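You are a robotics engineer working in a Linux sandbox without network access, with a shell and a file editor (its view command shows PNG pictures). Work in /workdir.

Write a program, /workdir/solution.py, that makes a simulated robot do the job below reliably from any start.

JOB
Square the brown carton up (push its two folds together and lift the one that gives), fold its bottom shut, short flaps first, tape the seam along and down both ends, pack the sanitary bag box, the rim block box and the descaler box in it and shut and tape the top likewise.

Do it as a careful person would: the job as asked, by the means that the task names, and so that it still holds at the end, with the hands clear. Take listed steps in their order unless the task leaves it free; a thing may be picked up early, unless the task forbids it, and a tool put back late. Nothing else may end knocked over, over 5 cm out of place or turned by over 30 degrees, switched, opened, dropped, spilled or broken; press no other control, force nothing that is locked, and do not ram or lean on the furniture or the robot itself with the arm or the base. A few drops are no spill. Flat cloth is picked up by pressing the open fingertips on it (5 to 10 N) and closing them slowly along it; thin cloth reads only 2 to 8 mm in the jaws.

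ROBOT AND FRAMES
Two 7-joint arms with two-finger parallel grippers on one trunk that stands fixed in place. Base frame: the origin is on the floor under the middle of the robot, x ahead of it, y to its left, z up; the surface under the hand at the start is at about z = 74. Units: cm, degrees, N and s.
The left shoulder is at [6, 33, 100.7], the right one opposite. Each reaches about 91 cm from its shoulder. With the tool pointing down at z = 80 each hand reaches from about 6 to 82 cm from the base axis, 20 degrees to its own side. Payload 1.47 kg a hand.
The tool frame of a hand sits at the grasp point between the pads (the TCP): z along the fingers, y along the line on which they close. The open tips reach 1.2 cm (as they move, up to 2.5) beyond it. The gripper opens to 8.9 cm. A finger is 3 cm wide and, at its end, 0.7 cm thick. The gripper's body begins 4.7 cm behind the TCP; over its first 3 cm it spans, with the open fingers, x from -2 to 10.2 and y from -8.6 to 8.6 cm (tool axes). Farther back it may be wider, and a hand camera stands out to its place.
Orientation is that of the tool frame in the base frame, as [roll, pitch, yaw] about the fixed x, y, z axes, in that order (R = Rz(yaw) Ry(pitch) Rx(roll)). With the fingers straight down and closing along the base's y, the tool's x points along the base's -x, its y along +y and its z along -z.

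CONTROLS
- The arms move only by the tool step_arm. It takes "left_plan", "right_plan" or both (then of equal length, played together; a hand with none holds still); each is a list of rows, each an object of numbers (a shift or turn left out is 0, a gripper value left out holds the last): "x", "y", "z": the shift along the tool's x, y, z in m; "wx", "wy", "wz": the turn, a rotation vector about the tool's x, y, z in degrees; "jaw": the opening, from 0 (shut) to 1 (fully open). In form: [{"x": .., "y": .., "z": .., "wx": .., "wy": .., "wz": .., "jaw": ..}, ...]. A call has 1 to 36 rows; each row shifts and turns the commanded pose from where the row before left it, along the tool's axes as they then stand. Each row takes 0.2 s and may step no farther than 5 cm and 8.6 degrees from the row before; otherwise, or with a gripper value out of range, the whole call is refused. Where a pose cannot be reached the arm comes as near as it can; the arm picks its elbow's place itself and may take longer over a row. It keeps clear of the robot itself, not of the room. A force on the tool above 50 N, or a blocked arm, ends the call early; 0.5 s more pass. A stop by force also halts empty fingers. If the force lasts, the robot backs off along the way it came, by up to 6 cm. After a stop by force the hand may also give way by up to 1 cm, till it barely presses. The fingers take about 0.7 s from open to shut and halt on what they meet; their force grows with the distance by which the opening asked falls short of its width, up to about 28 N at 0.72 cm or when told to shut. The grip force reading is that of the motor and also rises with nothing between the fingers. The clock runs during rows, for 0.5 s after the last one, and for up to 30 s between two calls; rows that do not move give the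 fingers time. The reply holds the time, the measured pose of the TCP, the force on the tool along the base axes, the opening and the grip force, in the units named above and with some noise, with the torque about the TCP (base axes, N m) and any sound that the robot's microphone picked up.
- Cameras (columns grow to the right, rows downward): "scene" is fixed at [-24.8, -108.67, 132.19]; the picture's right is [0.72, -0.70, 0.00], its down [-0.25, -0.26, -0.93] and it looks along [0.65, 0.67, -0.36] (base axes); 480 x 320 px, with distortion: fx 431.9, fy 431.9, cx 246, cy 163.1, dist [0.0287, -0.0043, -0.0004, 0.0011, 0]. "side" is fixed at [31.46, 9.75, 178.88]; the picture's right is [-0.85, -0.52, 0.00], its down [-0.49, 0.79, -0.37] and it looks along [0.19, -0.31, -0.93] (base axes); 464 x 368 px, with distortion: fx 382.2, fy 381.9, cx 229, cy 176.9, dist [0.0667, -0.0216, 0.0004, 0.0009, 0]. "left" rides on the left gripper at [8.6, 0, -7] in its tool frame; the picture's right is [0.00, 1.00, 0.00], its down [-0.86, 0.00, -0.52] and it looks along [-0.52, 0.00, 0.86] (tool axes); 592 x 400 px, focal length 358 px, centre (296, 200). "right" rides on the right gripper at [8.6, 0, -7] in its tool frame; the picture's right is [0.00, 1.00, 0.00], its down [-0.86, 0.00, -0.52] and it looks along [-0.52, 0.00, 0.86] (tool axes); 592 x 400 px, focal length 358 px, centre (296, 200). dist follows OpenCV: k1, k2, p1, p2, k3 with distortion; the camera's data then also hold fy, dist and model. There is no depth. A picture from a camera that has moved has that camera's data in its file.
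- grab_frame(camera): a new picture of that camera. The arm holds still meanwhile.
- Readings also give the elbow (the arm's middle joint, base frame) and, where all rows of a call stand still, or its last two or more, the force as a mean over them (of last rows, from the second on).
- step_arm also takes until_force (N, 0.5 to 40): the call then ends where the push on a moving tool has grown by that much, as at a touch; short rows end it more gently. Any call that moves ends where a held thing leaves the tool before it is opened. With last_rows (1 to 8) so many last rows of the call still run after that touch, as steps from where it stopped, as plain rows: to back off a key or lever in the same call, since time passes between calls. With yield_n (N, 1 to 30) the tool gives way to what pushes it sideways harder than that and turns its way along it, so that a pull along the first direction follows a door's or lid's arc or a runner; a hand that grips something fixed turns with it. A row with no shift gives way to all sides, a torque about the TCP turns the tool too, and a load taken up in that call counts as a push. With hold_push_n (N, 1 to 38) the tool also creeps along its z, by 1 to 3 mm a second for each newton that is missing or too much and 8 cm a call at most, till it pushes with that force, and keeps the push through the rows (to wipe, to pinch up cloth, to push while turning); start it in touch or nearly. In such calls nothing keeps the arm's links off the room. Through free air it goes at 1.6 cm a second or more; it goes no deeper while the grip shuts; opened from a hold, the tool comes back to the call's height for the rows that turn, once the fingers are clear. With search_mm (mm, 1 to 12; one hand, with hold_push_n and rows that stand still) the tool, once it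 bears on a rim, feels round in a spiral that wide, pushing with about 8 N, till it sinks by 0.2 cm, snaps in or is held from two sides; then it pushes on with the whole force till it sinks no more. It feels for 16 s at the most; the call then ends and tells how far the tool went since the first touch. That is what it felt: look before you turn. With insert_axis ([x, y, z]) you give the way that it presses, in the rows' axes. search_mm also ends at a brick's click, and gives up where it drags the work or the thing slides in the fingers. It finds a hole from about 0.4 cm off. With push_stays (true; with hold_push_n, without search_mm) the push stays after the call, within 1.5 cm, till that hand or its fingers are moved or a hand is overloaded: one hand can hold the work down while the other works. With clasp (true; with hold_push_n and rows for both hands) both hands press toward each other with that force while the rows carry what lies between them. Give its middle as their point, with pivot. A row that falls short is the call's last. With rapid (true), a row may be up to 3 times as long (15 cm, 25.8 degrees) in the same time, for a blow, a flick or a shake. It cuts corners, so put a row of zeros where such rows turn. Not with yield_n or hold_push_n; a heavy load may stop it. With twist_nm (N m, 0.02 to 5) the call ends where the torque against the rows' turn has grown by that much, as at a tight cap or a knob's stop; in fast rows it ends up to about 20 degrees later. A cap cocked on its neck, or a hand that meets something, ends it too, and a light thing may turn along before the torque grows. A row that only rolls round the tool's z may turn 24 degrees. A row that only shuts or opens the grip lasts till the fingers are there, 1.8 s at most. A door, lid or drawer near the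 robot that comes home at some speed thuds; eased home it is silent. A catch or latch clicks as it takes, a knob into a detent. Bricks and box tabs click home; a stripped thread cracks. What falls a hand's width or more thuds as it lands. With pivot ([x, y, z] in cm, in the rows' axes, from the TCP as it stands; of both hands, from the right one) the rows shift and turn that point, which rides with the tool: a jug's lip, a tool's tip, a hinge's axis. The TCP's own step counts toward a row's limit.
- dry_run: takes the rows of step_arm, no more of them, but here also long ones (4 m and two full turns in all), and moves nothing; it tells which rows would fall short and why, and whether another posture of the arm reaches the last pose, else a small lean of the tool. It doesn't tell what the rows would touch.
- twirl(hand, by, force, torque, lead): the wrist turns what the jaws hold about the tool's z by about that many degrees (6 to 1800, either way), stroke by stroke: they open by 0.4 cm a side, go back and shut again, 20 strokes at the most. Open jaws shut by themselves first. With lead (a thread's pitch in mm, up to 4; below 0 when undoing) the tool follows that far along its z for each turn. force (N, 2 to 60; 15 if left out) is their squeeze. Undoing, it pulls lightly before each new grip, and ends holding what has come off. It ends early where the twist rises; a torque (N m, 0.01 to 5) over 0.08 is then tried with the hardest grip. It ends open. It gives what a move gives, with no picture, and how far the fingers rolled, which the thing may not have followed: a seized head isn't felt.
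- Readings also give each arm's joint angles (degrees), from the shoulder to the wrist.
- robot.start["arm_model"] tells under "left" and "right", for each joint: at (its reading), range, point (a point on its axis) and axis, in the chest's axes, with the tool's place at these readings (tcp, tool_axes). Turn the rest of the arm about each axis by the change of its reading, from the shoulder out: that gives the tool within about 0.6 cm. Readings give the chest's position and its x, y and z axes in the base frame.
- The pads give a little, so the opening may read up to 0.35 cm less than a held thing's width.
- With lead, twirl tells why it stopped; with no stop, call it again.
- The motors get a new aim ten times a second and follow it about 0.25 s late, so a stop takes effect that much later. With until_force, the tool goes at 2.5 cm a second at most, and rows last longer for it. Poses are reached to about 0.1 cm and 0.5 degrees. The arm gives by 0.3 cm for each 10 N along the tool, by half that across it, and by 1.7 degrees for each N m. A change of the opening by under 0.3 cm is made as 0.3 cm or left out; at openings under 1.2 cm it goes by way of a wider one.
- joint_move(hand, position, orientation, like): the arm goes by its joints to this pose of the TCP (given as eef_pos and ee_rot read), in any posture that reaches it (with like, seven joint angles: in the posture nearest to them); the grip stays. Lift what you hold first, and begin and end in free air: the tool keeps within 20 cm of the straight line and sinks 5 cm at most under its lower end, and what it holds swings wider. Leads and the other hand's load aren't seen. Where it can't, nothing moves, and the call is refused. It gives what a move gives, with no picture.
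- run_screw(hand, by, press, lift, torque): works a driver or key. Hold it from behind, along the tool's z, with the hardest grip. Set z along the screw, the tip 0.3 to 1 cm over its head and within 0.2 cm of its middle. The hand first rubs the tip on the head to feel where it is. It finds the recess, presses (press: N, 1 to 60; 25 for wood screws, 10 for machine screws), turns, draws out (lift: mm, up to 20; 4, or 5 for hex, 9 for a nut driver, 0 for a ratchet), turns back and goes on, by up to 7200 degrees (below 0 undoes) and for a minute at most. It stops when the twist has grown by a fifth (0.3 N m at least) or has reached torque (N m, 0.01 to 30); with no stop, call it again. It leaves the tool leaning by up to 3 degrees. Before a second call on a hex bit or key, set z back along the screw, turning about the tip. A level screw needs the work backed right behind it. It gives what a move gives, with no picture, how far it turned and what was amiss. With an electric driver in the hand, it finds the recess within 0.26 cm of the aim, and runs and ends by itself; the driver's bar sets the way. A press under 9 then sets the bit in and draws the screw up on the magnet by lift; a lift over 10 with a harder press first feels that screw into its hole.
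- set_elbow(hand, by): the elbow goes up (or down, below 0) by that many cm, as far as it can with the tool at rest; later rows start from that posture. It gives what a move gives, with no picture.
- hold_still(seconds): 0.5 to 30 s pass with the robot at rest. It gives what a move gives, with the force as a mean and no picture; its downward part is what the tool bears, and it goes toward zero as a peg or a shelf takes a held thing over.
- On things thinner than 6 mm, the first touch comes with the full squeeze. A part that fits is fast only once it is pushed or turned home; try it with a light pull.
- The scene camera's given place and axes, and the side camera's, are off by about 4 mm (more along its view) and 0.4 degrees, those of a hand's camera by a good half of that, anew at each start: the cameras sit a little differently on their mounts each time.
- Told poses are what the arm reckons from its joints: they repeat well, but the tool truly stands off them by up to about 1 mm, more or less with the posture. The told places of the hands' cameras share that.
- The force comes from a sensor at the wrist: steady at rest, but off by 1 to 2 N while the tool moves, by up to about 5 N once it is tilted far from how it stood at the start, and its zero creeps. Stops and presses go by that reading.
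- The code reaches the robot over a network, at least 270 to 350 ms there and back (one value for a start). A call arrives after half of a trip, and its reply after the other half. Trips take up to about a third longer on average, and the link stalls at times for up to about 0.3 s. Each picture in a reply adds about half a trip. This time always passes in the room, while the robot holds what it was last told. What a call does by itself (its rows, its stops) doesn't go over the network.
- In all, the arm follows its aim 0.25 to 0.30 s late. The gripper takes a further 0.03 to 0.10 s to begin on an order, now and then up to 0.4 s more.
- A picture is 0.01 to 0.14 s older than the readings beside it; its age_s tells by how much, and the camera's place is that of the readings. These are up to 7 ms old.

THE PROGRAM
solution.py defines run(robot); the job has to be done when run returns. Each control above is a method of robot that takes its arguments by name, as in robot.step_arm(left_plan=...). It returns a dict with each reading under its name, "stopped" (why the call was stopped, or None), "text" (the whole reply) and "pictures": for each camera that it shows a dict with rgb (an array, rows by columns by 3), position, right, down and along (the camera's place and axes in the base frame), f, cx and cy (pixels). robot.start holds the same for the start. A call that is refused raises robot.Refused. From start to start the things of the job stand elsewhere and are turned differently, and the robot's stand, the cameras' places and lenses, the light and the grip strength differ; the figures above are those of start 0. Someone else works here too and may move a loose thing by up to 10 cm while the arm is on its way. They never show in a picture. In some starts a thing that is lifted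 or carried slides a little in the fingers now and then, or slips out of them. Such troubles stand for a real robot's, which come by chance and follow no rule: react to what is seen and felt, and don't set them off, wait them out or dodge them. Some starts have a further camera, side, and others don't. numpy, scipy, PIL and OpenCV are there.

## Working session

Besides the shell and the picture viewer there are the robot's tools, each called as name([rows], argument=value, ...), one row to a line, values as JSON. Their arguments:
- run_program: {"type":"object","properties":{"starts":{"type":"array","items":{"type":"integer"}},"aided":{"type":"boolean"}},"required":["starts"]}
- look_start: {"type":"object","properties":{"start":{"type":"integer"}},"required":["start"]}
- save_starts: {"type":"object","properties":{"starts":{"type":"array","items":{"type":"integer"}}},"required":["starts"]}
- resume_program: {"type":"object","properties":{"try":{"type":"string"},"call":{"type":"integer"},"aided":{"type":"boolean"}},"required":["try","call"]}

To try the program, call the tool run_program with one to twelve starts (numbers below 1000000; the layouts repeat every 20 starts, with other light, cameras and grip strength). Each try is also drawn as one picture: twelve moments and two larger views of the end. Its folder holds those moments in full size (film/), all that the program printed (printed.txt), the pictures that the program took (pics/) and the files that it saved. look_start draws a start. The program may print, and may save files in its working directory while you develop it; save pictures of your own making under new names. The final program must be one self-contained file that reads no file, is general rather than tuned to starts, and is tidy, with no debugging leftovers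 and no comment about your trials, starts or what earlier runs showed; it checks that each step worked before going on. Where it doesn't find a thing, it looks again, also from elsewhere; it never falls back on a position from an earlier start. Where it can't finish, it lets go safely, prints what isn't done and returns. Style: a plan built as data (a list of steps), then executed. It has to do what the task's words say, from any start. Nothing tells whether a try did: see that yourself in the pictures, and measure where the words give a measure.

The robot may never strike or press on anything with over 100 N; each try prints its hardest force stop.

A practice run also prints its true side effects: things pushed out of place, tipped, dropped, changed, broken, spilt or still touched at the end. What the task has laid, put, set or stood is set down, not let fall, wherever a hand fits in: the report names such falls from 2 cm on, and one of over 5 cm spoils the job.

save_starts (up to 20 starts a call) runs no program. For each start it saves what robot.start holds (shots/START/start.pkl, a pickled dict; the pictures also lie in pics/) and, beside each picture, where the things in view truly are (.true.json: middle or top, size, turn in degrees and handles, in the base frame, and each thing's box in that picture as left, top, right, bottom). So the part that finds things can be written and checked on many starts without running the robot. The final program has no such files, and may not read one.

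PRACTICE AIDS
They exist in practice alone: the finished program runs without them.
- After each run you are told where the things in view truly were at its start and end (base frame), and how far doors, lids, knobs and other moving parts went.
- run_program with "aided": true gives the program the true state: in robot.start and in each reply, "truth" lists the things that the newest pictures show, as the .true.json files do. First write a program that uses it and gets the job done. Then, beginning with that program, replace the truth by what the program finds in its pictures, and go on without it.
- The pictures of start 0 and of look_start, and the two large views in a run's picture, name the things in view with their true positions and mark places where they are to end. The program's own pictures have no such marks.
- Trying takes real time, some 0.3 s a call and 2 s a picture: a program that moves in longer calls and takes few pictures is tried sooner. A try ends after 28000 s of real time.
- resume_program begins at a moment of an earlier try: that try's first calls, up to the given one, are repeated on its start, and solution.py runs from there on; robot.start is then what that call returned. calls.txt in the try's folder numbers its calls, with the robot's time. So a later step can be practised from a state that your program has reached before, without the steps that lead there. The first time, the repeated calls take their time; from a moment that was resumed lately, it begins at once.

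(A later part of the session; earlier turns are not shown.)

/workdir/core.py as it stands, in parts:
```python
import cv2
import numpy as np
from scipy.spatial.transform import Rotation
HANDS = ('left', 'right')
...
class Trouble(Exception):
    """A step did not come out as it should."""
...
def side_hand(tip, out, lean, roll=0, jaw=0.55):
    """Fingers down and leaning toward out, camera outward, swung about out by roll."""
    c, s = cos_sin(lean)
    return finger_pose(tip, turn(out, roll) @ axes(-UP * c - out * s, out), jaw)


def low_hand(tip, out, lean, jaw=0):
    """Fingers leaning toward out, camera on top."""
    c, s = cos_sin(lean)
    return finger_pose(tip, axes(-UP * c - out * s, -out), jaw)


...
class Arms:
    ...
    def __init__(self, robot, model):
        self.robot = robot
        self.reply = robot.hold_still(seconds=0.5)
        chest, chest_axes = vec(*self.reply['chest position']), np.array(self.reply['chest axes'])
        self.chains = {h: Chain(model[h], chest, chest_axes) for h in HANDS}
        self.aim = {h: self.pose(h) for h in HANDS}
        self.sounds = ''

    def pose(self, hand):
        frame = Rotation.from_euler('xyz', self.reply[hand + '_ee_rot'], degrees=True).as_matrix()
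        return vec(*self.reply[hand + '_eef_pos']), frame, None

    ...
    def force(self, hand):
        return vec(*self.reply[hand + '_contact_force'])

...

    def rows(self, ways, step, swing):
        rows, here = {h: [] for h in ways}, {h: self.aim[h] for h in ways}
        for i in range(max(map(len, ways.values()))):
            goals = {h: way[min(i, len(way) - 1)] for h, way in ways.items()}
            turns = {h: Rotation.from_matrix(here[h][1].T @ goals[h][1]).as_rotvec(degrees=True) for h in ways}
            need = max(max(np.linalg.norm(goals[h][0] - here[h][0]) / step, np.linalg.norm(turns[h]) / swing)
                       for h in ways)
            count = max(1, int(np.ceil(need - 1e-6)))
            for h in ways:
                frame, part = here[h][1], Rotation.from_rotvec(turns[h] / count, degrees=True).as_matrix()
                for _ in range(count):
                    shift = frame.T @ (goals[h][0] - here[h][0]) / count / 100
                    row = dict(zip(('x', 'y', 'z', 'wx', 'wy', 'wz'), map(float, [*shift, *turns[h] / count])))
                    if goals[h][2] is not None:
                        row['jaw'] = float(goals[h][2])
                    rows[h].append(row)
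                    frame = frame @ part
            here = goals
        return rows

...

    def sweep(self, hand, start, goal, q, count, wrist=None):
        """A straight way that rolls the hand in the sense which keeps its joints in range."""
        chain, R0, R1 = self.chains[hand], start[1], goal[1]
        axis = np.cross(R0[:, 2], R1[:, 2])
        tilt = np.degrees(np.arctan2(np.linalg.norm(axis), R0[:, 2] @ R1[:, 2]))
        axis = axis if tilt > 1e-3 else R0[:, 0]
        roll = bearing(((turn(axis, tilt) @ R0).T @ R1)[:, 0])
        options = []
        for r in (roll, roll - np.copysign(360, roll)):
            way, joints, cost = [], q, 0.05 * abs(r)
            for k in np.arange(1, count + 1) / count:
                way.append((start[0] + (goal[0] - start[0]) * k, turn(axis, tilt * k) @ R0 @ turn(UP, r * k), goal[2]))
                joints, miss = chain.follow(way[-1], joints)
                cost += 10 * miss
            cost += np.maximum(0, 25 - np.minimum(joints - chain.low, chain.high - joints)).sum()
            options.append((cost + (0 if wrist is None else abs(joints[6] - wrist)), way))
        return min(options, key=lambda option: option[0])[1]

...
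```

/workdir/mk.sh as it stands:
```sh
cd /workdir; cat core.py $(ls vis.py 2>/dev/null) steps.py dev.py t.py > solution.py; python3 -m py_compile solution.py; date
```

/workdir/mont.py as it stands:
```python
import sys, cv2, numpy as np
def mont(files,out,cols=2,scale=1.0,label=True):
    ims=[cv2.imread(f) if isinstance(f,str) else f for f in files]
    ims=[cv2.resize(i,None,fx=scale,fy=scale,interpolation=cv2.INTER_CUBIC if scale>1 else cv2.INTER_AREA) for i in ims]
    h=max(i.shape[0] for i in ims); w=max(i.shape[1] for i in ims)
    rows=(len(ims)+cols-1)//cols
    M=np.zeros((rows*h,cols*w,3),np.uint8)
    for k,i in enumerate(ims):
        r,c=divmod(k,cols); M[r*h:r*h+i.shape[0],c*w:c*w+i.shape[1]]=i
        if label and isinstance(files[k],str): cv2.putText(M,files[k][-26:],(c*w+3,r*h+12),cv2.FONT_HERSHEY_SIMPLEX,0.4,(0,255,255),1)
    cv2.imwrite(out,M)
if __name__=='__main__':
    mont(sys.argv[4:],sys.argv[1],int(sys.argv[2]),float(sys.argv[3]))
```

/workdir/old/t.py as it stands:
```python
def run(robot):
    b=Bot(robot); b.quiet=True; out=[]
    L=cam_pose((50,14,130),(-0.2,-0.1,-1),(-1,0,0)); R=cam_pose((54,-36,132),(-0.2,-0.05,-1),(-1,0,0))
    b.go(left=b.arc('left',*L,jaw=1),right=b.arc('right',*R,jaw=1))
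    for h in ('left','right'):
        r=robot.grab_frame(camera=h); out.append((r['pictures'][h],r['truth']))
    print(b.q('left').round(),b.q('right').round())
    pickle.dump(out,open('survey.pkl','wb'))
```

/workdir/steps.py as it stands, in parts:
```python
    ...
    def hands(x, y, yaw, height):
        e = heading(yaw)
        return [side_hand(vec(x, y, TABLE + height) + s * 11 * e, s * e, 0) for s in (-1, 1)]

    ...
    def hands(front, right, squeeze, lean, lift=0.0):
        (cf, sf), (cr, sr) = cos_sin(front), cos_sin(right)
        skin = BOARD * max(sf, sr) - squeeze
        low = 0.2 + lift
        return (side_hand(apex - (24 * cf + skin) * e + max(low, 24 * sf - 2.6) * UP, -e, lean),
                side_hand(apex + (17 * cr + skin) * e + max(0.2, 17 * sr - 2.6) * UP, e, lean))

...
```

```bash
cd /workdir; cat steps.py; cat dev.py | cut -c1-220; cat t.py
```

```text
# ---------------------------------------------------------------- the steps

def both(ways):
    """Splits a list of (left pose, right pose) into the two hands' ways."""
    return {'left': [w[0] for w in ways], 'right': [w[1] for w in ways]}


def between(keys, count):
    """The keys, with so many even steps from each to the next."""
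    keys = np.array(keys, float)
    return [a + (b - a) * k / count for a, b in zip(keys, keys[1:]) for k in range(1, count + 1)]


def drag_flat(job, flat, middle, yaw):
    """Slides the flat carton under both hands' fingertips."""
    def hands(x, y, yaw, height):
        e = heading(yaw)
        return [side_hand(vec(x, y, TABLE + height) + s * 11 * e, s * e, 0) for s in (-1, 1)]

    arms, start = job.arms, (*flat.middle[:2], bearing(flat.e))
    end = (*middle[:2], start[2] + wrap(yaw - start[2]))
    arms.travel(**dict(zip(HANDS, hands(*start, 14))))
    arms.go(**both([hands(*start, 2.5)]))
    arms.go(step=0.5, **both([hands(*start, 0.35)]))
    job.note('pressed')
    arms.go(step=1.0, swing=3, **both([hands(*k, 0.35) for k in between([start, end], 6)]))
    job.note('dragged')
    arms.go(step=2.0, **both([hands(*end, 14)]))


def push_folds(job, flat):
    """Pushes the folds together, lifts the left one, and lets the opened carton down on its front wall."""
    arms, e = job.arms, flat.e
    apex = at_height(flat.middle, 0) + (LONG - SHORT) / 2 * e

    def hands(front, right, squeeze, lean, lift=0.0):
        (cf, sf), (cr, sr) = cos_sin(front), cos_sin(right)
        skin = BOARD * max(sf, sr) - squeeze
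        low = 0.2 + lift
        return (side_hand(apex - (24 * cf + skin) * e + max(low, 24 * sf - 2.6) * UP, -e, lean),
                side_hand(apex + (17 * cr + skin) * e + max(0.2, 17 * sr - 2.6) * UP, e, lean))

    arms.travel(**dict(zip(HANDS, [shifted(p, 14 * UP, 0.55) for p in hands(0, 0, -1, 0)])))
    arms.go(**both([hands(0, 0, -1, 0)]))
    arms.go(step=0.5, **both([hands(0, 0, 0.5, 0)]))
    job.note('touch')
    arms.go(step=0.4, **both([hands(0, 0, 0.6, 0, 2), hands(0, 0, 1.6, 0, 2)]))
    job.note('crack')
    keys = [(5, 0, 1.5, 0, 2), (12, 8, 1.3, 0, 2), (22, 22, 0.6, 3, 2), (35, 40, 0.3, 10, 2), (48, 60, 0.2, 16, 2)]
    for k in zip(keys, keys[1:]):
        arms.go(**both([hands(*k) for k in between(k, 6)])); job.note('open')
    arms.wait(3)
    keys = [keys[-1], (32, 58, 0.2, 14, 0), (16, 54, 0.2, 10, 0), (5, 50, 0, 5, 0), (0, 42, -0.5, 3, 0), (0, 25, -1, 3, 0)]
    for k in zip(keys, keys[1:]):
        arms.go(**both([hands(*k) for k in between(k, 6)])); job.note('lay')
    arms.go(**{h: shifted(arms.aim[h], 24 * UP) for h in HANDS})


def stand_up(job, box, middle, yaw):
    """Takes the lying carton by the upper flap that faces the robot and stands it on its far end."""
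    arms, e = job.arms, box.e
    inward = np.cross(UP, e)
    c, s = cos_sin(40)

    def hand(pitch, point, e, jaw):
        ahead = turn(e, -pitch) @ np.cross(UP, e)
        return point, axes(c * ahead + s * e, e), jaw

    edge = box.point(0, 1) - REACH * inward - 3.5 * e
    grasp = hand(12, edge + 0.6 * inward, e, 0.7)
    arms.travel(left=shifted(grasp, 14 * UP - 7 * grasp[1][:, 2], 0.7))
    arms.go(left=shifted(grasp, -7 * grasp[1][:, 2]))
    job.note('before', 'left')
    arms.go(step=1.5, left=grasp)
    arms.grip(left=0)
    job.note('pinched')
    away = grasp[0] - box.middle
    way = []
    for k in np.linspace(0, 1, 16)[1:]:
        swing = turn(UP, k * wrap(yaw - bearing(e))) @ turn(e, -90 * k)
        centre = at_height(box.middle + (middle - box.middle) * k,
                           np.interp(k, [0, 0.15, 0.5, 0.75, 1], [box.middle[2] - TABLE, 11, 15.5, 16.5, 15.5]))
        way.append(hand(12 + (90 + 15 - 12) * k, centre + swing @ away, swing @ e, 0))
    arms.go(step=2.5, swing=5, left=way[:7]); job.note('half')
    arms.go(step=2.5, swing=5, left=way[7:]); job.note('turned')
    arms.go(step=0.6, swing=4, left=hand(92, way[-1][0] - 1.7 * UP, heading(yaw), 0)); job.note('down')
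    arms.grip(left=0.6)
    arms.go(left=shifted(arms.aim['left'], 6 * UP - 4 * arms.aim['left'][1][:, 2])); job.note('free')


import pickle
np.set_printoptions(precision=1, suppress=True, linewidth=170)
ARM_MODEL={'left': {'at': [38.24, -15.62, -1.5, 117.59, -0.4, 78.04, -143.08], 'range': [[-175.0, 175.0], [-116.0, 118.0], [-175.0, 175.0], [-3.0, 181.0], [-175.0, 175.0], [-95.0, 178.0], [-175.0, 175.0]], 'point': [[6.0
class Spy:
    """robot wrapper that keeps the truth"""
    def __init__(s,robot): s.r=robot; s.T={}; s.start=robot.start; s.Refused=robot.Refused; s.keep(robot.start); s.shots=[]
    def keep(s,r):
        for t in r.get('truth') or []: s.T[t['name'].replace('brown carton ','')]=t
        return r
    def __getattr__(s,k):
        f=getattr(s.r,k); return lambda **kw: s.keep(f(**kw))
class Dev:
    def __init__(s,robot):
        s.spy=Spy(robot); s.arms=Arms(s.spy,robot.start.get('arm_model') or ARM_MODEL); s.spy.grab_frame(camera='scene'); s.f0={h:np.zeros(3) for h in HANDS}
    def box(s):
        T=s.spy.T; k=vec(*T['back wall']['centre']); f=vec(*T['brown carton']['centre']); a=-vec(*T['back wall']['axis'])
        e=vec(*T['back wall']['pivot'])-k; e=unit(e-a*(a@e)); n=np.cross(e,a); n=n if n@(k-f)>0 else -n
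        return Carton((f+k)/2,e,n,T['left wall']['now'])
    def note(s,tag,cam=None):
        A=s.arms; T=s.spy.T; b=s.box()
        if cam: s.spy.grab_frame(camera=cam)
        print(f"{tag} t={A.reply['clock']:.0f} L{A.force('left')} R{A.force('right')} w={A.opening('left'):.1f},{A.opening('right'):.1f} C={b.middle} e={bearing(b.e):.0f}/{np.degrees(np.arcsin(b.e[2])):.0f} az={b.axis[2]
    def q(s): print('   q',s.arms.joints('left').round().astype(int),s.arms.joints('right').round().astype(int))
def run(robot):
    job=Dev(robot); A=job.arms; job.note('start')
    drag_flat(job,job.box(),vec(45,-21,0),268); job.q()
    push_folds(job,job.box()); job.note('lying','scene'); job.q()
    A.travel(right=shifted(A.aim['right'],vec(0,-8,6)))
    stand_up(job,job.box(),vec(45,-21,0),268); job.note('end','scene'); job.q()
```

```bash
cd /workdir; cat last.sh pv.sh; ls runs | tail -3; cat runs/039*/printed.txt | tail -20; tail -5 runs/039*/calls.txt | cut -c1-300; sed -n 20,30p dev.py | cut -c1-900 | tail -8; cat old/prim.py
```

```text
ls -d /workdir/runs/* | tail -${1:-1}
# pv.sh cols scale [skip-first-N]  : montage of the last run's pictures
D=$(sh /workdir/last.sh); python3 /workdir/mont.py /workdir/v/a.png $1 $2 $(ls $D/pics/*.png | grep -v '/000_' | tail -n +${3:-1})
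038_start8
038_start9
039_start1
start t=1 L[0. 0. 0.] R[ 0.   0.  -0.2] w=8.9,8.9 C=[ 45.  -19.6  74.7] e=-108/-1 az=-0.00 th=2 b:0,?,0,0 t:0,?,0,0 
pressed t=16 L[-2.3  2.7  8.7] R[-3.7 -1.6 15.9] w=5.0,5.0 C=[ 45.  -19.6  74.7] e=-108/-1 az=-0.00 th=2 b:0,?,0,0 t:0,?,0,0 
dragged t=18 L[-0.6  3.   8.6] R[-4.4  0.4 15. ] w=5.0,5.1 C=[ 45.  -20.9  74.7] e=-93/-1 az=-0.00 th=2 b:0,?,0,0 t:0,?,0,0 
Traceback (most recent call last):
  File "solution.py", line 367, in run
    drag_flat(job,job.box(),vec(45,-21,0),268); job.q()
    ~~~~~~~~~^^^^^^^^^^^^^^^^^^^^^^^^^^^^^^^^^
  File "solution.py", line 279, in drag_flat
    arms.go(step=2.0, **both([hands(*end, 14)]))
    ~~~~~~~^^^^^^^^^^^^^^^^^^^^^^^^^^^^^^^^^^^^^
  File "solution.py", line 193, in go
    raise Trouble('a move was stopped: ' + self.reply['stopped'])
<run_path>.Trouble: a move was stopped: stopped in row 3 (right hand): the held thing left the tool; the commanded pose is now the measured one
4 12.0 s step_arm
5 14.2 s step_arm
6 16.1 s step_arm
7 18.1 s step_arm
8 19.5 s step_arm
        return Carton((f+k)/2,e,n,T['left wall']['now'])
    def note(s,tag,cam=None):
        A=s.arms; T=s.spy.T; b=s.box()
        if cam: s.spy.grab_frame(camera=cam)
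        print(f"{tag} t={A.reply['clock']:.0f} L{A.force('left')} R{A.force('right')} w={A.opening('left'):.1f},{A.opening('right'):.1f} C={b.middle} e={bearing(b.e):.0f}/{np.degrees(np.arcsin(b.e[2])):.0f} az={b.axis[2]:.2f} th={b.angle:.0f}",' '.join(e[0]+':'+','.join(str(int(T[f'{w} {e} flap']['now'])) if f'{w} {e} flap' in T else '?' for w in ('left','right','front','back')) for e in ('bottom','top')),A.sounds[7:])
    def q(s): print('   q',s.arms.joints('left').round().astype(int),s.arms.joints('right').round().astype(int))
TZ=74.0
def tip_len(j): return np.interp(j,[0,.5,.8,1],[2.4,2.35,1.85,1.2])
def side_hand(tip,out,lean,roll=0,jaw=0.55):
    """hand whose inner fingertip edge is at tip; camera toward 'out'; leaning outward; rolled about out"""
    C,S=cs(lean); R=frame(-UP*C-out*S,out); R=rot(out,roll)@R
    return (tip-R@V(-1.5,0,tip_len(jaw)),R,jaw)
def square(b,c,e,over=140):
    def rep(t):
        l,r=b.F('left'),b.F('right')
        print(t,'t=%.0f L %.1f %.1f R %.1f %.1f'%(b.last['clock'],-l@e,l[2],r@e,r[2]),b.T['left wall']['now'],b.T['brown carton']['tilt'],'%.1f'%((V(*b.T['brown carton']['centre'])-c)@e))
    def H(s,x,z,lean): return side_hand(c+e*x+UP*z,s*e,lean)
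    b.go(left=(b.cmd['left'][0],DOWN,0.55),right=(b.cmd['right'][0],DOWN,0.55))
    b.reach('left',*H(-1,-13,18,0)[:2]); b.reach('right',*H(1,30,18,0)[:2])
    b.go(left=H(-1,-12.8,0.2,0),right=H(1,29.8,0.2,0))
    b.go(left=H(-1,-11.5,0.2,0),right=H(1,28.5,0.2,0),step=0.5)
    b.go(left=[H(-1,-11.4,2.2,0),H(-1,-10.4,2.2,0)],right=[H(1,28.4,0.2,0),H(1,27.4,0.2,0)],step=0.4)
    def at(bf,br,sq,ll,lr,apex,dz=0):
        Cf,Sf=cs(bf); Cr,Sr=cs(br); th=.35*max(Sf,Sr)
        return H(-1,apex-24*Cf-th+sq,max(0.25+3*cs(ll)[1],0.2+24*Sf-dz),ll),H(1,apex+17*Cr+th-sq,max(0.25+3*cs(lr)[1],0.2+17*Sr-dz-0.5),lr)
    def path(keys,tag):
        L=[];R=[]
        for k0,k1 in zip(keys,keys[1:]):
            n=int(np.ceil(np.abs(V(*k1)-V(*k0))[:2].max()/3))
            for i in range(1,n+1):
                l,r=at(*(V(*k0)+(V(*k1)-V(*k0))*i/n)); L.append(l); R.append(r)
        b.go(left=L,right=R); rep(tag)
    K=[(5,0,1.5,0,0,12,0),(12,8,1.3,0,0,12.2,0),(22,22,0.5,0,0,13,0.1),(35,35,0.3,4,4,15,0.3),(50,42,0.2,6,8,16.5,0.4),(64,54,0.2,8,8,18.5,0.5),(over-65,65,0.2,10,10,20.5,0.5),
       (52,62,0.2,12,10,20.5,0.5),(30,78,0.2,18,8,20.5,0.4),(12,90,0.1,15,8,20.5,0.3),(2,95,0,10,8,20.5,0.2)]
    for k0,k1 in zip(K,K[1:]): path([k0,k1],str(k1[:2]))
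    b.go(left=(b.cmd['left'][0]-2*e+0.3*UP,b.cmd['left'][1]),right=(b.cmd['right'][0]+3*e,b.cmd['right'][1]),step=0.5); rep('rel')
    b.go(left=H(-1,-9,11,20),right=H(1,27,14,20)); rep('away')

def truth(b,tag='',pics=('scene',)):
    for c in pics: b.pic(c)
    T=b.T; f=V(*T['brown carton']['centre']); k=V(*T['back wall']['centre']); a=-V(*T['back wall']['axis'])
    X=unit(V(*T['back wall']['pivot'])-k); X=unit(X-a*(a@X))
    b.state(tag+' C=%s X=%s a=%s'%((f+k)/2,X,a))
    return (f+k)/2,X,a
def flip(b,C,e,C2,e2,h1,r0=40,half=12.35,lean=20,sq=0.7,wide=4):
    """clasp at centre C across e; turn near side up; set down with centre at C2 (height h1)"""
    def hands(P,e,roll,gap):
        return side_hand(P-e*(half+gap),-e,lean,-roll,0.8),side_hand(P+e*(half+gap),e,lean,roll,0.8)
    def go(ws,**kw):
        w=[hands(*x) for x in ws]; b.go(left=[x[0] for x in w],right=[x[1] for x in w],**kw)
    def rep(t): print(t,'FL',b.F('left'),'FR',b.F('right'),b.q('left').round(),b.q('right').round(),[float(round(np.linalg.norm(b.pose(h)[0]-b.cmd[h][0]),2)) for h in b.cmd],b.last['stopped'],b.T['left wall']['now'])
    go([(C,e,r0,wide)]); rep('pre')
    go([(C,e,r0,0.5)],step=1); go([(C,e,r0,-sq)],step=0.4); rep('clasp')
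    top=V(*C[:2],TZ+17.5); top2=V(*C2[:2],TZ+17.5)
    ws=[(top,e,r0,-sq)]+[(top+(top2-top)*t,unit(e+(e2-e)*t),r0-90*t,-sq) for t in np.linspace(0,1,16)[1:]]
    go(ws+[(V(*C2[:2],TZ+h1+1),e2,r0-90,-sq)],step=2); rep('turned')
    go([(V(*C2[:2],TZ+h1-0.1),e2,r0-90,-sq)],step=0.4); rep('down')
    go([(V(*C2[:2],TZ+h1-0.1),e2,r0-90,0.6)],step=0.4); go([(V(*C2[:2],TZ+h1),e2,r0-90,3.5)]); rep('rel')
def box(b,tag='',pics=('scene',)):
    for c in pics: b.pic(c)
    T=b.T; k=V(*T['back wall']['centre']); f=V(*T['brown carton']['centre']); a=-V(*T['back wall']['axis'])
    e=V(*T['back wall']['pivot'])-k; e[2]=0; e=unit(e); C=(f+k)/2
    n=np.cross(UP,e); n=n if n@(k-f)>0 else -n
    b.state(tag+' C=%s e=%.1f a=%s'%(C,np.degrees(np.arctan2(e[1],e[0])),a))
    return V(C[0],C[1],TZ),e,n,T['left wall']['now']
def dirv(d): return V(*cs(d),0)
def frep(b,t):
    print(t,'t=%.0f'%b.last['clock'],'FL',b.F('left'),'FR',b.F('right'),'err',[float(round(np.linalg.norm(b.pose(h)[0]-b.cmd[h][0]),1)) for h in b.cmd],(b.last['stopped'] or '')[:60]); b.state()
def flap_hand(hinge,out,phi,lean,r=7.3,gap=0.2,jaw=0):
    C,S=cs(phi); along=-out*S+UP*C; normal=out*C+UP*S
    if phi<=90-lean: return side_hand(hinge+r*along+gap*normal,out,lean,jaw=jaw)
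    p,R,j=side_hand(hinge+(r-3)*along+gap*normal,out,lean,jaw=jaw)
    return p-3*R[:,0],R,j
class Gun:
    def __init__(s,g,yaw,pitch=45,at=(-5.68,-0.16)):
        u=dirv(yaw); v=np.cross(UP,u); G0=np.column_stack([u,v,UP])
        s.R=rot(v,-pitch)@frame(-UP,u); s.p=g+at[0]*u-1.8*v+at[1]*UP
        s.pg=G0.T@(s.p-g); s.Rg=G0.T@s.R
    def hold(s,roller,t,tilt):
        """gun upright (tilt 0) or its handle tilted toward t; roller centre at 'roller'"""
        w=np.cross(UP,t); C,S=cs(tilt); U=-C*UP-S*t
        G=np.column_stack([U,np.cross(w,U),w]); return (roller+G@(s.pg-V(14.15,-5.05,0)),G@s.Rg)
def low_hand(tip,out,lean,jaw=0):
    """camera up; lower tip edge at tip"""
    C,S=cs(lean); R=frame(-UP*C-out*S,-out)
    return (tip-R@V(-1.5,0,tip_len(jaw)),R,jaw)
def cam_pose(at,d,down):
    d=unit(d); down=np.asarray(down,float); down=unit(down-d*(down@d))
    C=np.column_stack([np.cross(down,d),down,d]); Ct=np.column_stack([V(0,1,0),V(-.8562,0,-.5166),V(-.5166,0,.8562)])
    R=C@Ct.T; return np.asarray(at,float)-R@V(8.6,0,-7),R
```

```bash
cd /workdir; python3 - <<'E'
s=open('core.py').read()
a=s.index("    def rows(self, ways, step, swing):"); b=s.index("    def sweep(self")
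new='''    def track(self, ways, step, swing):
        """The hands' ways, cut into equally many poses that lie one row apart."""
        tracks = {h: [self.aim[h]] for h in ways}
        for i in range(max(map(len, ways.values()))):
            legs = {h: (tracks[h][-1], way[min(i, len(way) - 1)]) for h, way in ways.items()}
            turns = {h: Rotation.from_matrix(a[1].T @ b[1]).as_rotvec() for h, (a, b) in legs.items()}
            need = max(max(np.linalg.norm(b[0] - a[0]) / step, np.degrees(np.linalg.norm(turns[h])) / swing)
                       for h, (a, b) in legs.items())
            count = max(1, int(np.ceil(need - 1e-6)))
            for h, (a, b) in legs.items():
                tracks[h] += [(a[0] + (b[0] - a[0]) * k, a[1] @ cv2.Rodrigues(turns[h] * k)[0], b[2])
                              for k in np.arange(1, count + 1) / count]
        return tracks

    @staticmethod
    def row(a, b):
        values = [*a[1].T @ (b[0] - a[0]) / 100, *Rotation.from_matrix(a[1].T @ b[1]).as_rotvec(degrees=True)]
        row = dict(zip(('x', 'y', 'z', 'wx', 'wy', 'wz'), map(float, values)))
        return row if b[2] is None else {**row, 'jaw': float(b[2])}

    def go(self, step=4.0, swing=8.0, touch=None, **ways):
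        """Takes each named hand through its pose or poses. With touch, tells whether it met something."""
        ways = {h: [way] if isinstance(way, tuple) else list(way) for h, way in ways.items()}
        tracks = self.track(ways, step, swing)
        extra = {'until_force': touch} if touch else {}
        self.sounds = ''
        while len(next(iter(tracks.values()))) > 1:
            plans = {h + '_plan': [self.row(a, b) for a, b in zip(t, t[1:37])] for h, t in tracks.items()}
            self.reply = self.robot.step_arm(**plans, **extra)
            self.sounds += ' '.join(line for line in self.reply['text'].split('\\n') if line.startswith('heard'))
            stop = self.reply['stopped']
            if not stop:
                tracks = {h: t[36:] or t[-1:] for h, t in tracks.items()}
                continue
            idle = {h: [self.aim[h]] for h in HANDS if h not in ways}
            self.aim = {h: self.pose(h) for h in HANDS}
            if touch and 'as was asked' in stop:
                return True
            if 'left the tool' not in stop or any(h + ' hand' in stop for h in self.laden):
                raise Trouble('a move was stopped: ' + stop)
            done = int(re.search(r'row (\\d+)', stop).group(1)) if 'row ' in stop else 36
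            ways = {**idle, **{h: t[done:] or t[-1:] for h, t in tracks.items()}}
            tracks = self.track(ways, step, swing)
        self.settle({h: way[-1] for h, way in ways.items()})
        return False

    def settle(self, goals):
        """Checks that the hands came to their goals, but for what they give under load."""
        short = []
        for h, goal in goals.items():
            here, load = self.pose(h), np.linalg.norm(self.force(h))
            miss = np.linalg.norm(here[0] - goal[0]) - 0.1 * load
            twist = np.degrees(Rotation.from_matrix(here[1].T @ goal[1]).magnitude()) - 0.5 * load
            self.aim[h] = here if miss > 0.4 or twist > 2 else goal
            if miss > 1.5 or twist > 6:
                short.append(f'the {h} hand fell short by {miss:.1f} cm and {twist:.0f} degrees')
        if short:
            raise Trouble(' and '.join(short))

'''
s=s[:a]+new+s[b:]
s=s.replace("        self.sounds = ''\n\n    def pose","        self.sounds = ''\n        self.laden = set()\n\n    def pose")
s=s.replace("import cv2\n","import re\n\nimport cv2\n",1)
open('core.py','w').write(s)
s=open('steps.py').read()
s=s.replace("0.35)]))","0.55)]))").replace("hands(*k, 0.35)","hands(*k, 0.55)")
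open('steps.py','w').write(s)
E
grep -n "0.55" steps.py; sh mk.sh
```

```text
26:    arms.go(step=0.5, **both([hands(*start, 0.55)]))
28:    arms.go(step=1.0, swing=3, **both([hands(*k, 0.55) for k in between([start, end], 6)]))
45:    arms.travel(**dict(zip(HANDS, [shifted(p, 14 * UP, 0.55) for p in hands(0, 0, -1, 0)])))
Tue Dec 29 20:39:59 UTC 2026
```

run_program(starts=[1], aided=true)

```text
start 1: the program ran to its end; ended at 80 s after 37 calls; force stops 0; side effects: none; picture: runs/040_start1/film.png
truly, at the start (base frame, cm): brown carton middle [47.6, -11.6, 74.2], turned -108.0 degrees; sanitary bag box middle [58.8, 11.9, 75.4], turned 88.0 degrees; brown carton inside top [43.4, -10.2, 82.8], turned -108.0 degrees; rim block box middle [33.9, 16.1, 76.0], turned 83.0 degrees; descaler box middle [44.2, 9.6, 76.3], turned 77.0 degrees; brown carton left bottom flap middle [40.2, -5.4, 74.9], turned to 0.0 degrees (shut 90.0, open 0.0); brown carton back wall middle [42.4, -27.7, 75.2], turned to 178.0 degrees (shut 90.0, open 0.0); brown carton left wall middle [48.7, -8.2, 74.9], turned to 2.0 degrees (shut 90.0, open 0.0); brown carton back bottom flap middle [33.4, -24.8, 75.2], turned to 0.0 degrees (shut 90.0, open 0.0); brown carton back top flap middle [51.3, -30.6, 75.2], turned to 0.0 degrees (shut 90.0, open 0.0); brown carton front bottom flap middle [38.7, -8.7, 74.2], turned to 0.0 degrees (shut 90.0, open 0.0); brown carton left top flap middle [57.3, -11.0, 74.9], turned to 0.0 degrees (shut 90.0, open 0.0); brown carton front top flap middle [56.6, -14.5, 74.2], turned to 0.0 degrees (shut 90.0, open 0.0); red tape gun middle [50.7, -53.5, 76.9], turned -4.0 degrees
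truly, at the end (base frame, cm): brown carton middle [36.3, -18.0, 87.6], turned -91.0 degrees; sanitary bag box middle [58.8, 11.9, 75.4], turned 88.0 degrees; brown carton inside top [45.0, -18.1, 92.1], turned -91.0 degrees; rim block box middle [33.9, 16.1, 76.0], turned 83.0 degrees; descaler box middle [44.2, 9.6, 76.3], turned 77.0 degrees; brown carton back bottom flap middle [50.7, -27.6, 97.0], turned to -1.1 degrees (shut 90.0, open 0.0); brown carton left bottom flap middle [43.8, -10.7, 96.6], turned to 0.1 degrees (shut 90.0, open 0.0); brown carton front bottom flap middle [36.3, -18.0, 97.0], turned to 0.0 degrees (shut 90.0, open 0.0); brown carton right bottom flap middle [43.1, -34.9, 96.6], turned to 0.1 degrees (shut 90.0, open 0.0); brown carton back wall middle [50.6, -27.6, 87.6], turned to 123.6 degrees (shut 90.0, open 0.0); brown carton left wall middle [43.8, -10.6, 87.6], turned to 56.4 degrees (shut 90.0, open 0.0); brown carton right wall middle [43.2, -35.0, 87.6], turned to 56.4 degrees (shut 90.0, open 0.0); brown carton back top flap middle [50.6, -27.6, 78.3], turned to 0.2 degrees (shut 90.0, open 0.0); brown carton left top flap middle [43.8, -10.6, 78.7], turned to -0.1 degrees (shut 90.0, open 0.0); brown carton right top flap middle [43.1, -34.9, 78.7], turned to 0.2 degrees (shut 90.0, open 0.0); red tape gun middle [50.7, -53.5, 76.9], turned -4.0 degrees
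truly, parts that move: brown carton left bottom flap turns from 90 (shut) to 0 (open) degrees: 0 at the start, 0 to 0.1 on the way, 0.1 at the end; brown carton back wall turns from 90 (shut) to 0 (open) degrees: 178 at the start, 73.8 to 178 on the way, 123.6 at the end; brown carton left wall turns from 90 (shut) to 0 (open) degrees: 2 at the start, 2 to 106.2 on the way, 56.4 at the end; brown carton back bottom flap turns from 90 (shut) to 0 (open) degrees: 0 at the start, -8.1 to 0.2 on the way, -1.1 at the end; brown carton back top flap turns from 90 (shut) to 0 (open) degrees: 0 at the start, 0 to 0.2 on the way, 0.2 at the end; brown carton front bottom flap turns from 90 (shut) to 0 (open) degrees: 0 at the start, 0 to 0 on the way, 0 at the end; brown carton left top flap turns from 90 (shut) to 0 (open) degrees: 0 at the start, -0.1 to 0.1 on the way, -0.1 at the end; brown carton front top flap turns from 90 (shut) to 0 (open) degrees: 0 at the start, 0 to 2.2 on the way, 1.1 at the end
-12 -20 140  -6  51  96]
touch t=25 L[-0.3  8.1  3. ] R[ -1.5 -10.1   3.5] w=4.9,4.9 C=[ 45.  -20.9  74.7] e=-92/-1 az=0.00 th=2 b:0,?,0,0 t:0,?,0,0 
crack t=27 L[ 0.1 24.5  0.2] R[  0.2 -26.2   1.3] w=4.9,4.9 C=[ 45.1 -20.6  75.4] e=-93/-4 az=0.00 th=5 b:0,?,0,0 t:0,?,0,0 
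open t=29 L[ 0.4 24.6  0.2] R[ -0.4 -23.    1.8] w=4.9,4.9 C=[ 45.1 -20.7  75.5] e=-93/-5 az=-0.00 th=6 b:0,?,0,0 t:0,?,0,0 
open t=32 L[ 0.5 22.9  3.8] R[ -0.2 -21.3   2.9] w=4.9,4.9 C=[ 45.2 -20.9  79.4] e=-93/-15 az=0.00 th=29 b:0,?,0,0 t:0,?,0,0 
open t=34 L[0.2 6.2 1. ] R[ 0.  -5.4  2.4] w=4.9,4.9 C=[ 45.  -21.2  85.9] e=-92/-29 az=-0.00 th=73 b:0,?,0,0 t:0,?,0,0 
open t=36 L[ 0.1  1.4 -1. ] R[ 0.4 -1.6 -0.7] w=4.9,4.9 C=[ 45.1 -21.1  89.8] e=-92/-41 az=-0.00 th=106 b:0,?,0,0 t:0,?,0,0 
lay t=42 L[ 0.2  1.1 -0.9] R[-0.1 -0.9 -0.3] w=4.9,4.9 C=[ 45.1 -19.1  86.8] e=-92/-25 az=-0.00 th=86 b:0,?,0,0 t:0,?,0,0 
lay t=44 L[-0.1  0.2  0. ] R[ 0.2 -0.1 -0.2] w=4.9,4.9 C=[ 45.2 -18.1  81.6] e=-92/-1 az=0.00 th=58 b:0,?,0,0 t:0,?,0,0 
lay t=46 L[-0.1  0.1 -0.2] R[ 0.2 -0.4  0.1] w=4.9,4.9 C=[ 45.2 -18.5  81.2] e=-92/-1 az=0.00 th=54 b:0,?,0,0 t:0,?,0,0 
lay t=48 L[ 0.1  0.3 -0.2] R[ 0.3 -0.1  0. ] w=4.9,4.9 C=[ 45.1 -19.5  80.4] e=-92/-1 az=0.00 th=45 b:0,?,0,0 t:0,?,0,0 
lay t=50 L[ 0.   0.1 -0.2] R[ 0.5 -0.1  0.2] w=4.9,4.9 C=[ 45.1 -19.5  80.4] e=-92/-1 az=0.00 th=45 b:0,?,0,0 t:0,?,0,0 
lying t=52 L[ 0.5  0.2 -0.1] R[ 0.1  0.1 -0.3] w=4.9,4.9 C=[ 45.1 -19.5  80.4] e=-92/-1 az=0.00 th=45 b:0,0,0,0 t:0,?,0,0 
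   q [ 69   4 -34 106   5  68 121] [ 12 -18 -24 121  -4  76  83]
before t=63 L[-0.8  0.2 -0.2] R[ 0.   0.  -0.2] w=6.2,4.9 C=[ 45.1 -19.5  80.4] e=-92/-1 az=0.00 th=45 b:0,0,0,0 t:0,0,0,0 
pinched t=66 L[ 0.   0.1 -0.1] R[-0.2  0.1 -0.1] w=0.4,4.9 C=[ 44.8 -18.8  79.6] e=-94/-1 az=-0.05 th=35 b:0,0,0,-8 t:0,0,1,0 
half t=70 L[ 0.5  0.  -0.7] R[ 0.1 -0.1 -0.1] w=0.4,4.9 C=[ 42.8 -19.9  88.2] e=-94/-0 az=-0.78 th=41 b:0,0,0,-3 t:0,0,2,0 
turned t=75 L[ 0.1  0.2 -1.4] R[-0.1  0.1 -0.1] w=0.4,4.9 C=[ 40.9 -22.6  91.3] e=-92/1 az=-0.98 th=56 b:0,0,0,-2 t:0,0,1,0 
down t=76 L[ 0.4 -0.2  0.2] R[ 0.   0.  -0.1] w=0.4,4.9 C=[ 43.4 -22.6  88. ] e=-93/2 az=-1.00 th=56 b:0,0,0,-1 t:0,0,1,0 
free t=79 L[ 0.7  0.  -0.4] R[ 0.1  0.1 -0.3] w=5.3,4.9 C=[ 43.5 -22.8  87.6] e=-92/0 az=-1.00 th=56 b:0,0,0,-1 t:0,0,1,0 
end t=79 L[ 0.7  0.  -0.4] R[ 0.1  0.1 -0.3] w=5.3,4.9 C=[ 43.5 -22.8  87.6] e=-92/0 az=-1.00 th=56 b:0,0,0,-1 t:0,0,1,0 
   q [ 12  35  46  72   5  54 -47] [  9 -12 -31 105  -3  86  71]
```

View /workdir/runs/040_start1/film.png

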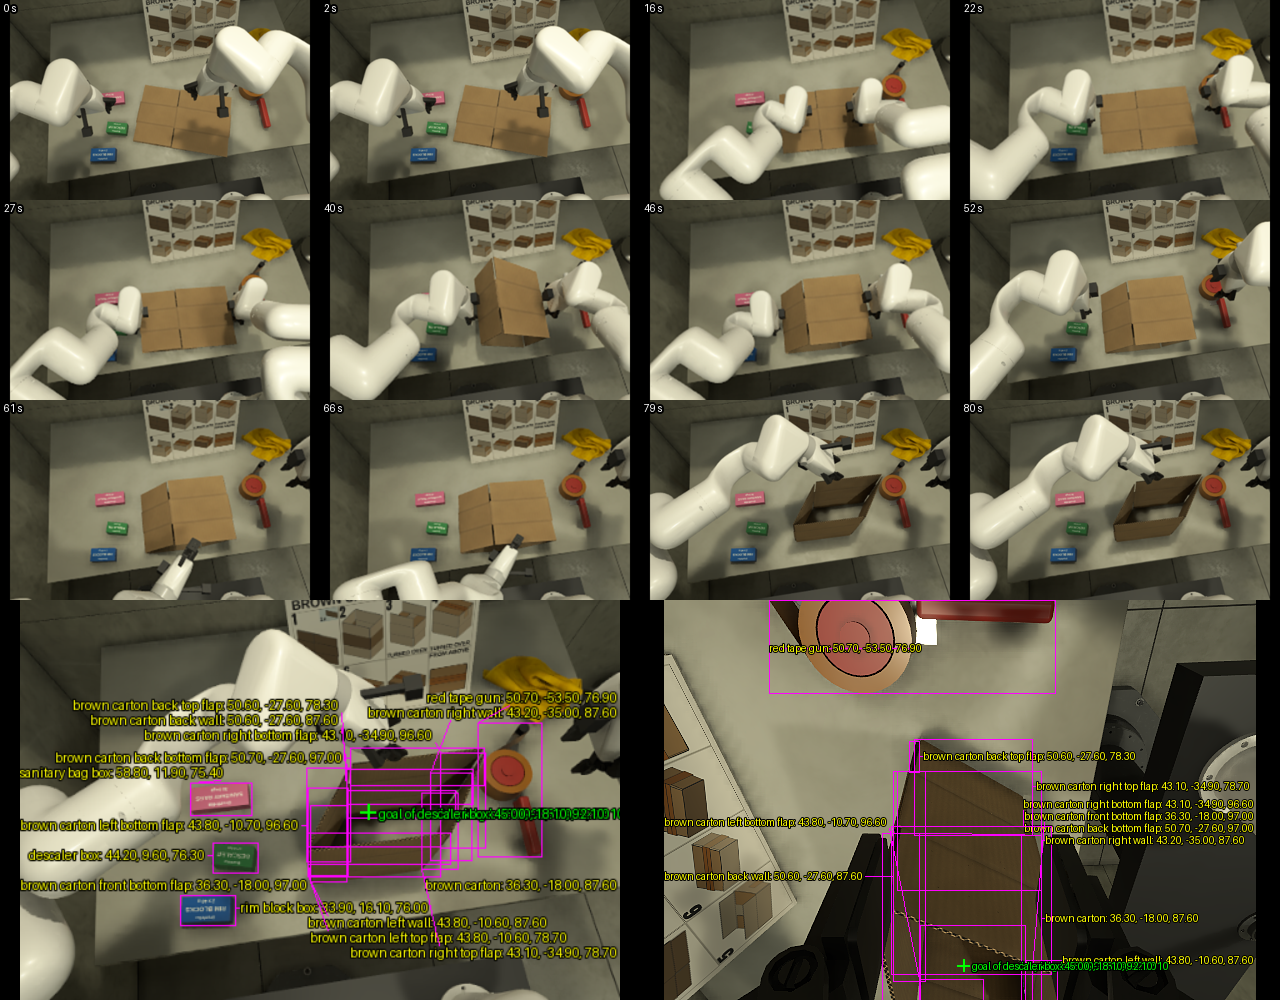

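```bash
cd /workdir
ls old runs/034_start1 runs/032_start1; for r in 028 029 030 031 032; do ls runs/${r}_start1/*.py 2>/dev/null; done; sed -n '/^def run/,$p' runs/032_start1/*.py 2>/dev/null | cut -c1-260
```

```text
old:
lib0.py
prim.py
t.py

runs/032_start1:
calls.txt
film
film.png
pics
printed.txt
solution.py

runs/034_start1:
calls.txt
film
film.png
pics
printed.txt
solution.py
runs/028_start1/solution.py
runs/029_start1/solution.py
runs/030_start1/solution.py
runs/031_start1/solution.py
runs/032_start1/solution.py
def run(robot):
    b=Bot(robot); b.quiet=True
    C=V(45.2,-20.3,74); e=dirv(-157); n=np.cross(UP,e); top=C+UP*18.9
    G=Gun(V(50.7,-53.5,76.9),-4); T=8
    b.pic('right'); b.wait()
    def cal():
        p,R=b.pose('right'); t=b.T['red tape gun']; c=R.T@(V(*t['centre'])-p); h=R.T@(V(*t['handles'][0])-p); return c,h
    cc=[]
    for k in range(3): b.wait(); cc.append(cal())
    c,h=np.mean(cc,0); d=c-h; pitch=np.degrees(np.arctan2(d[2],d[0])); u=unit(V(d[0],0,d[2])); w=V(u[2],0,-u[0]); print(c,h,pitch)
    G=Gun(V(0,0,0),0,pitch,(-c@u,-c@w))
    def roller():
        p,R=b.pose('right'); x=p+R@G.Rg.T@(V(14.15,-5.05,0)-G.pg)-C; return V(x@e,x@n,x[2])
    b.go(right=[G.hold(C-15*e+UP*13.5,e,T)],turn=5,step=2.5); b.wait(); frep(b,'ready'); print(b.q('right'))
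    F0=b.F('right'); b.pic('scene')
    def rep(s): 
        d=b.F('right')-F0; print(s,roller(),'F e/n/z %.1f %.1f %.1f'%(d@e,d@n,d[2]),b.F('left'),b.T['brown carton']['centre'][:2],b.T['front bottom flap']['now'],b.last['stopped'] and b.last['stopped'][:20],[k for k in b.T if 'tape' in k and 'gun' not in k],[l
    b.go(right=G.hold(C-12*e+UP*13.5,e,T),until_force=2,step=0.3); rep('touch')
    s0=roller()[0]
    if s0>-12.5: return
    b.go(right=G.hold(C+(s0+0.5)*e+UP*13.5,e,T)); b.wait(1); rep('press')
    b.go(right=G.hold(C+(s0+0.6)*e+UP*16,e,T),step=0.5); rep('up')
    b.go(right=G.hold(C+(s0+0.6)*e+UP*18.5,e,T),step=0.5); rep('up'); b.pic('scene')
    K=C+(s0+0.3+1.2)*e+UP*18.9
    for a in (0,30,60,90):
        b.go(right=G.hold(K+0.9*(-cs(a)[0]*e+cs(a)[1]*UP),e,T)); rep('corner')
    for k in (3,7,10):
        b.go(right=G.hold(K+0.6*UP+k*e,e,T+k),step=0.7); rep('top')
    b.pic('left'); b.pic('scene'); b.pic('side')
```

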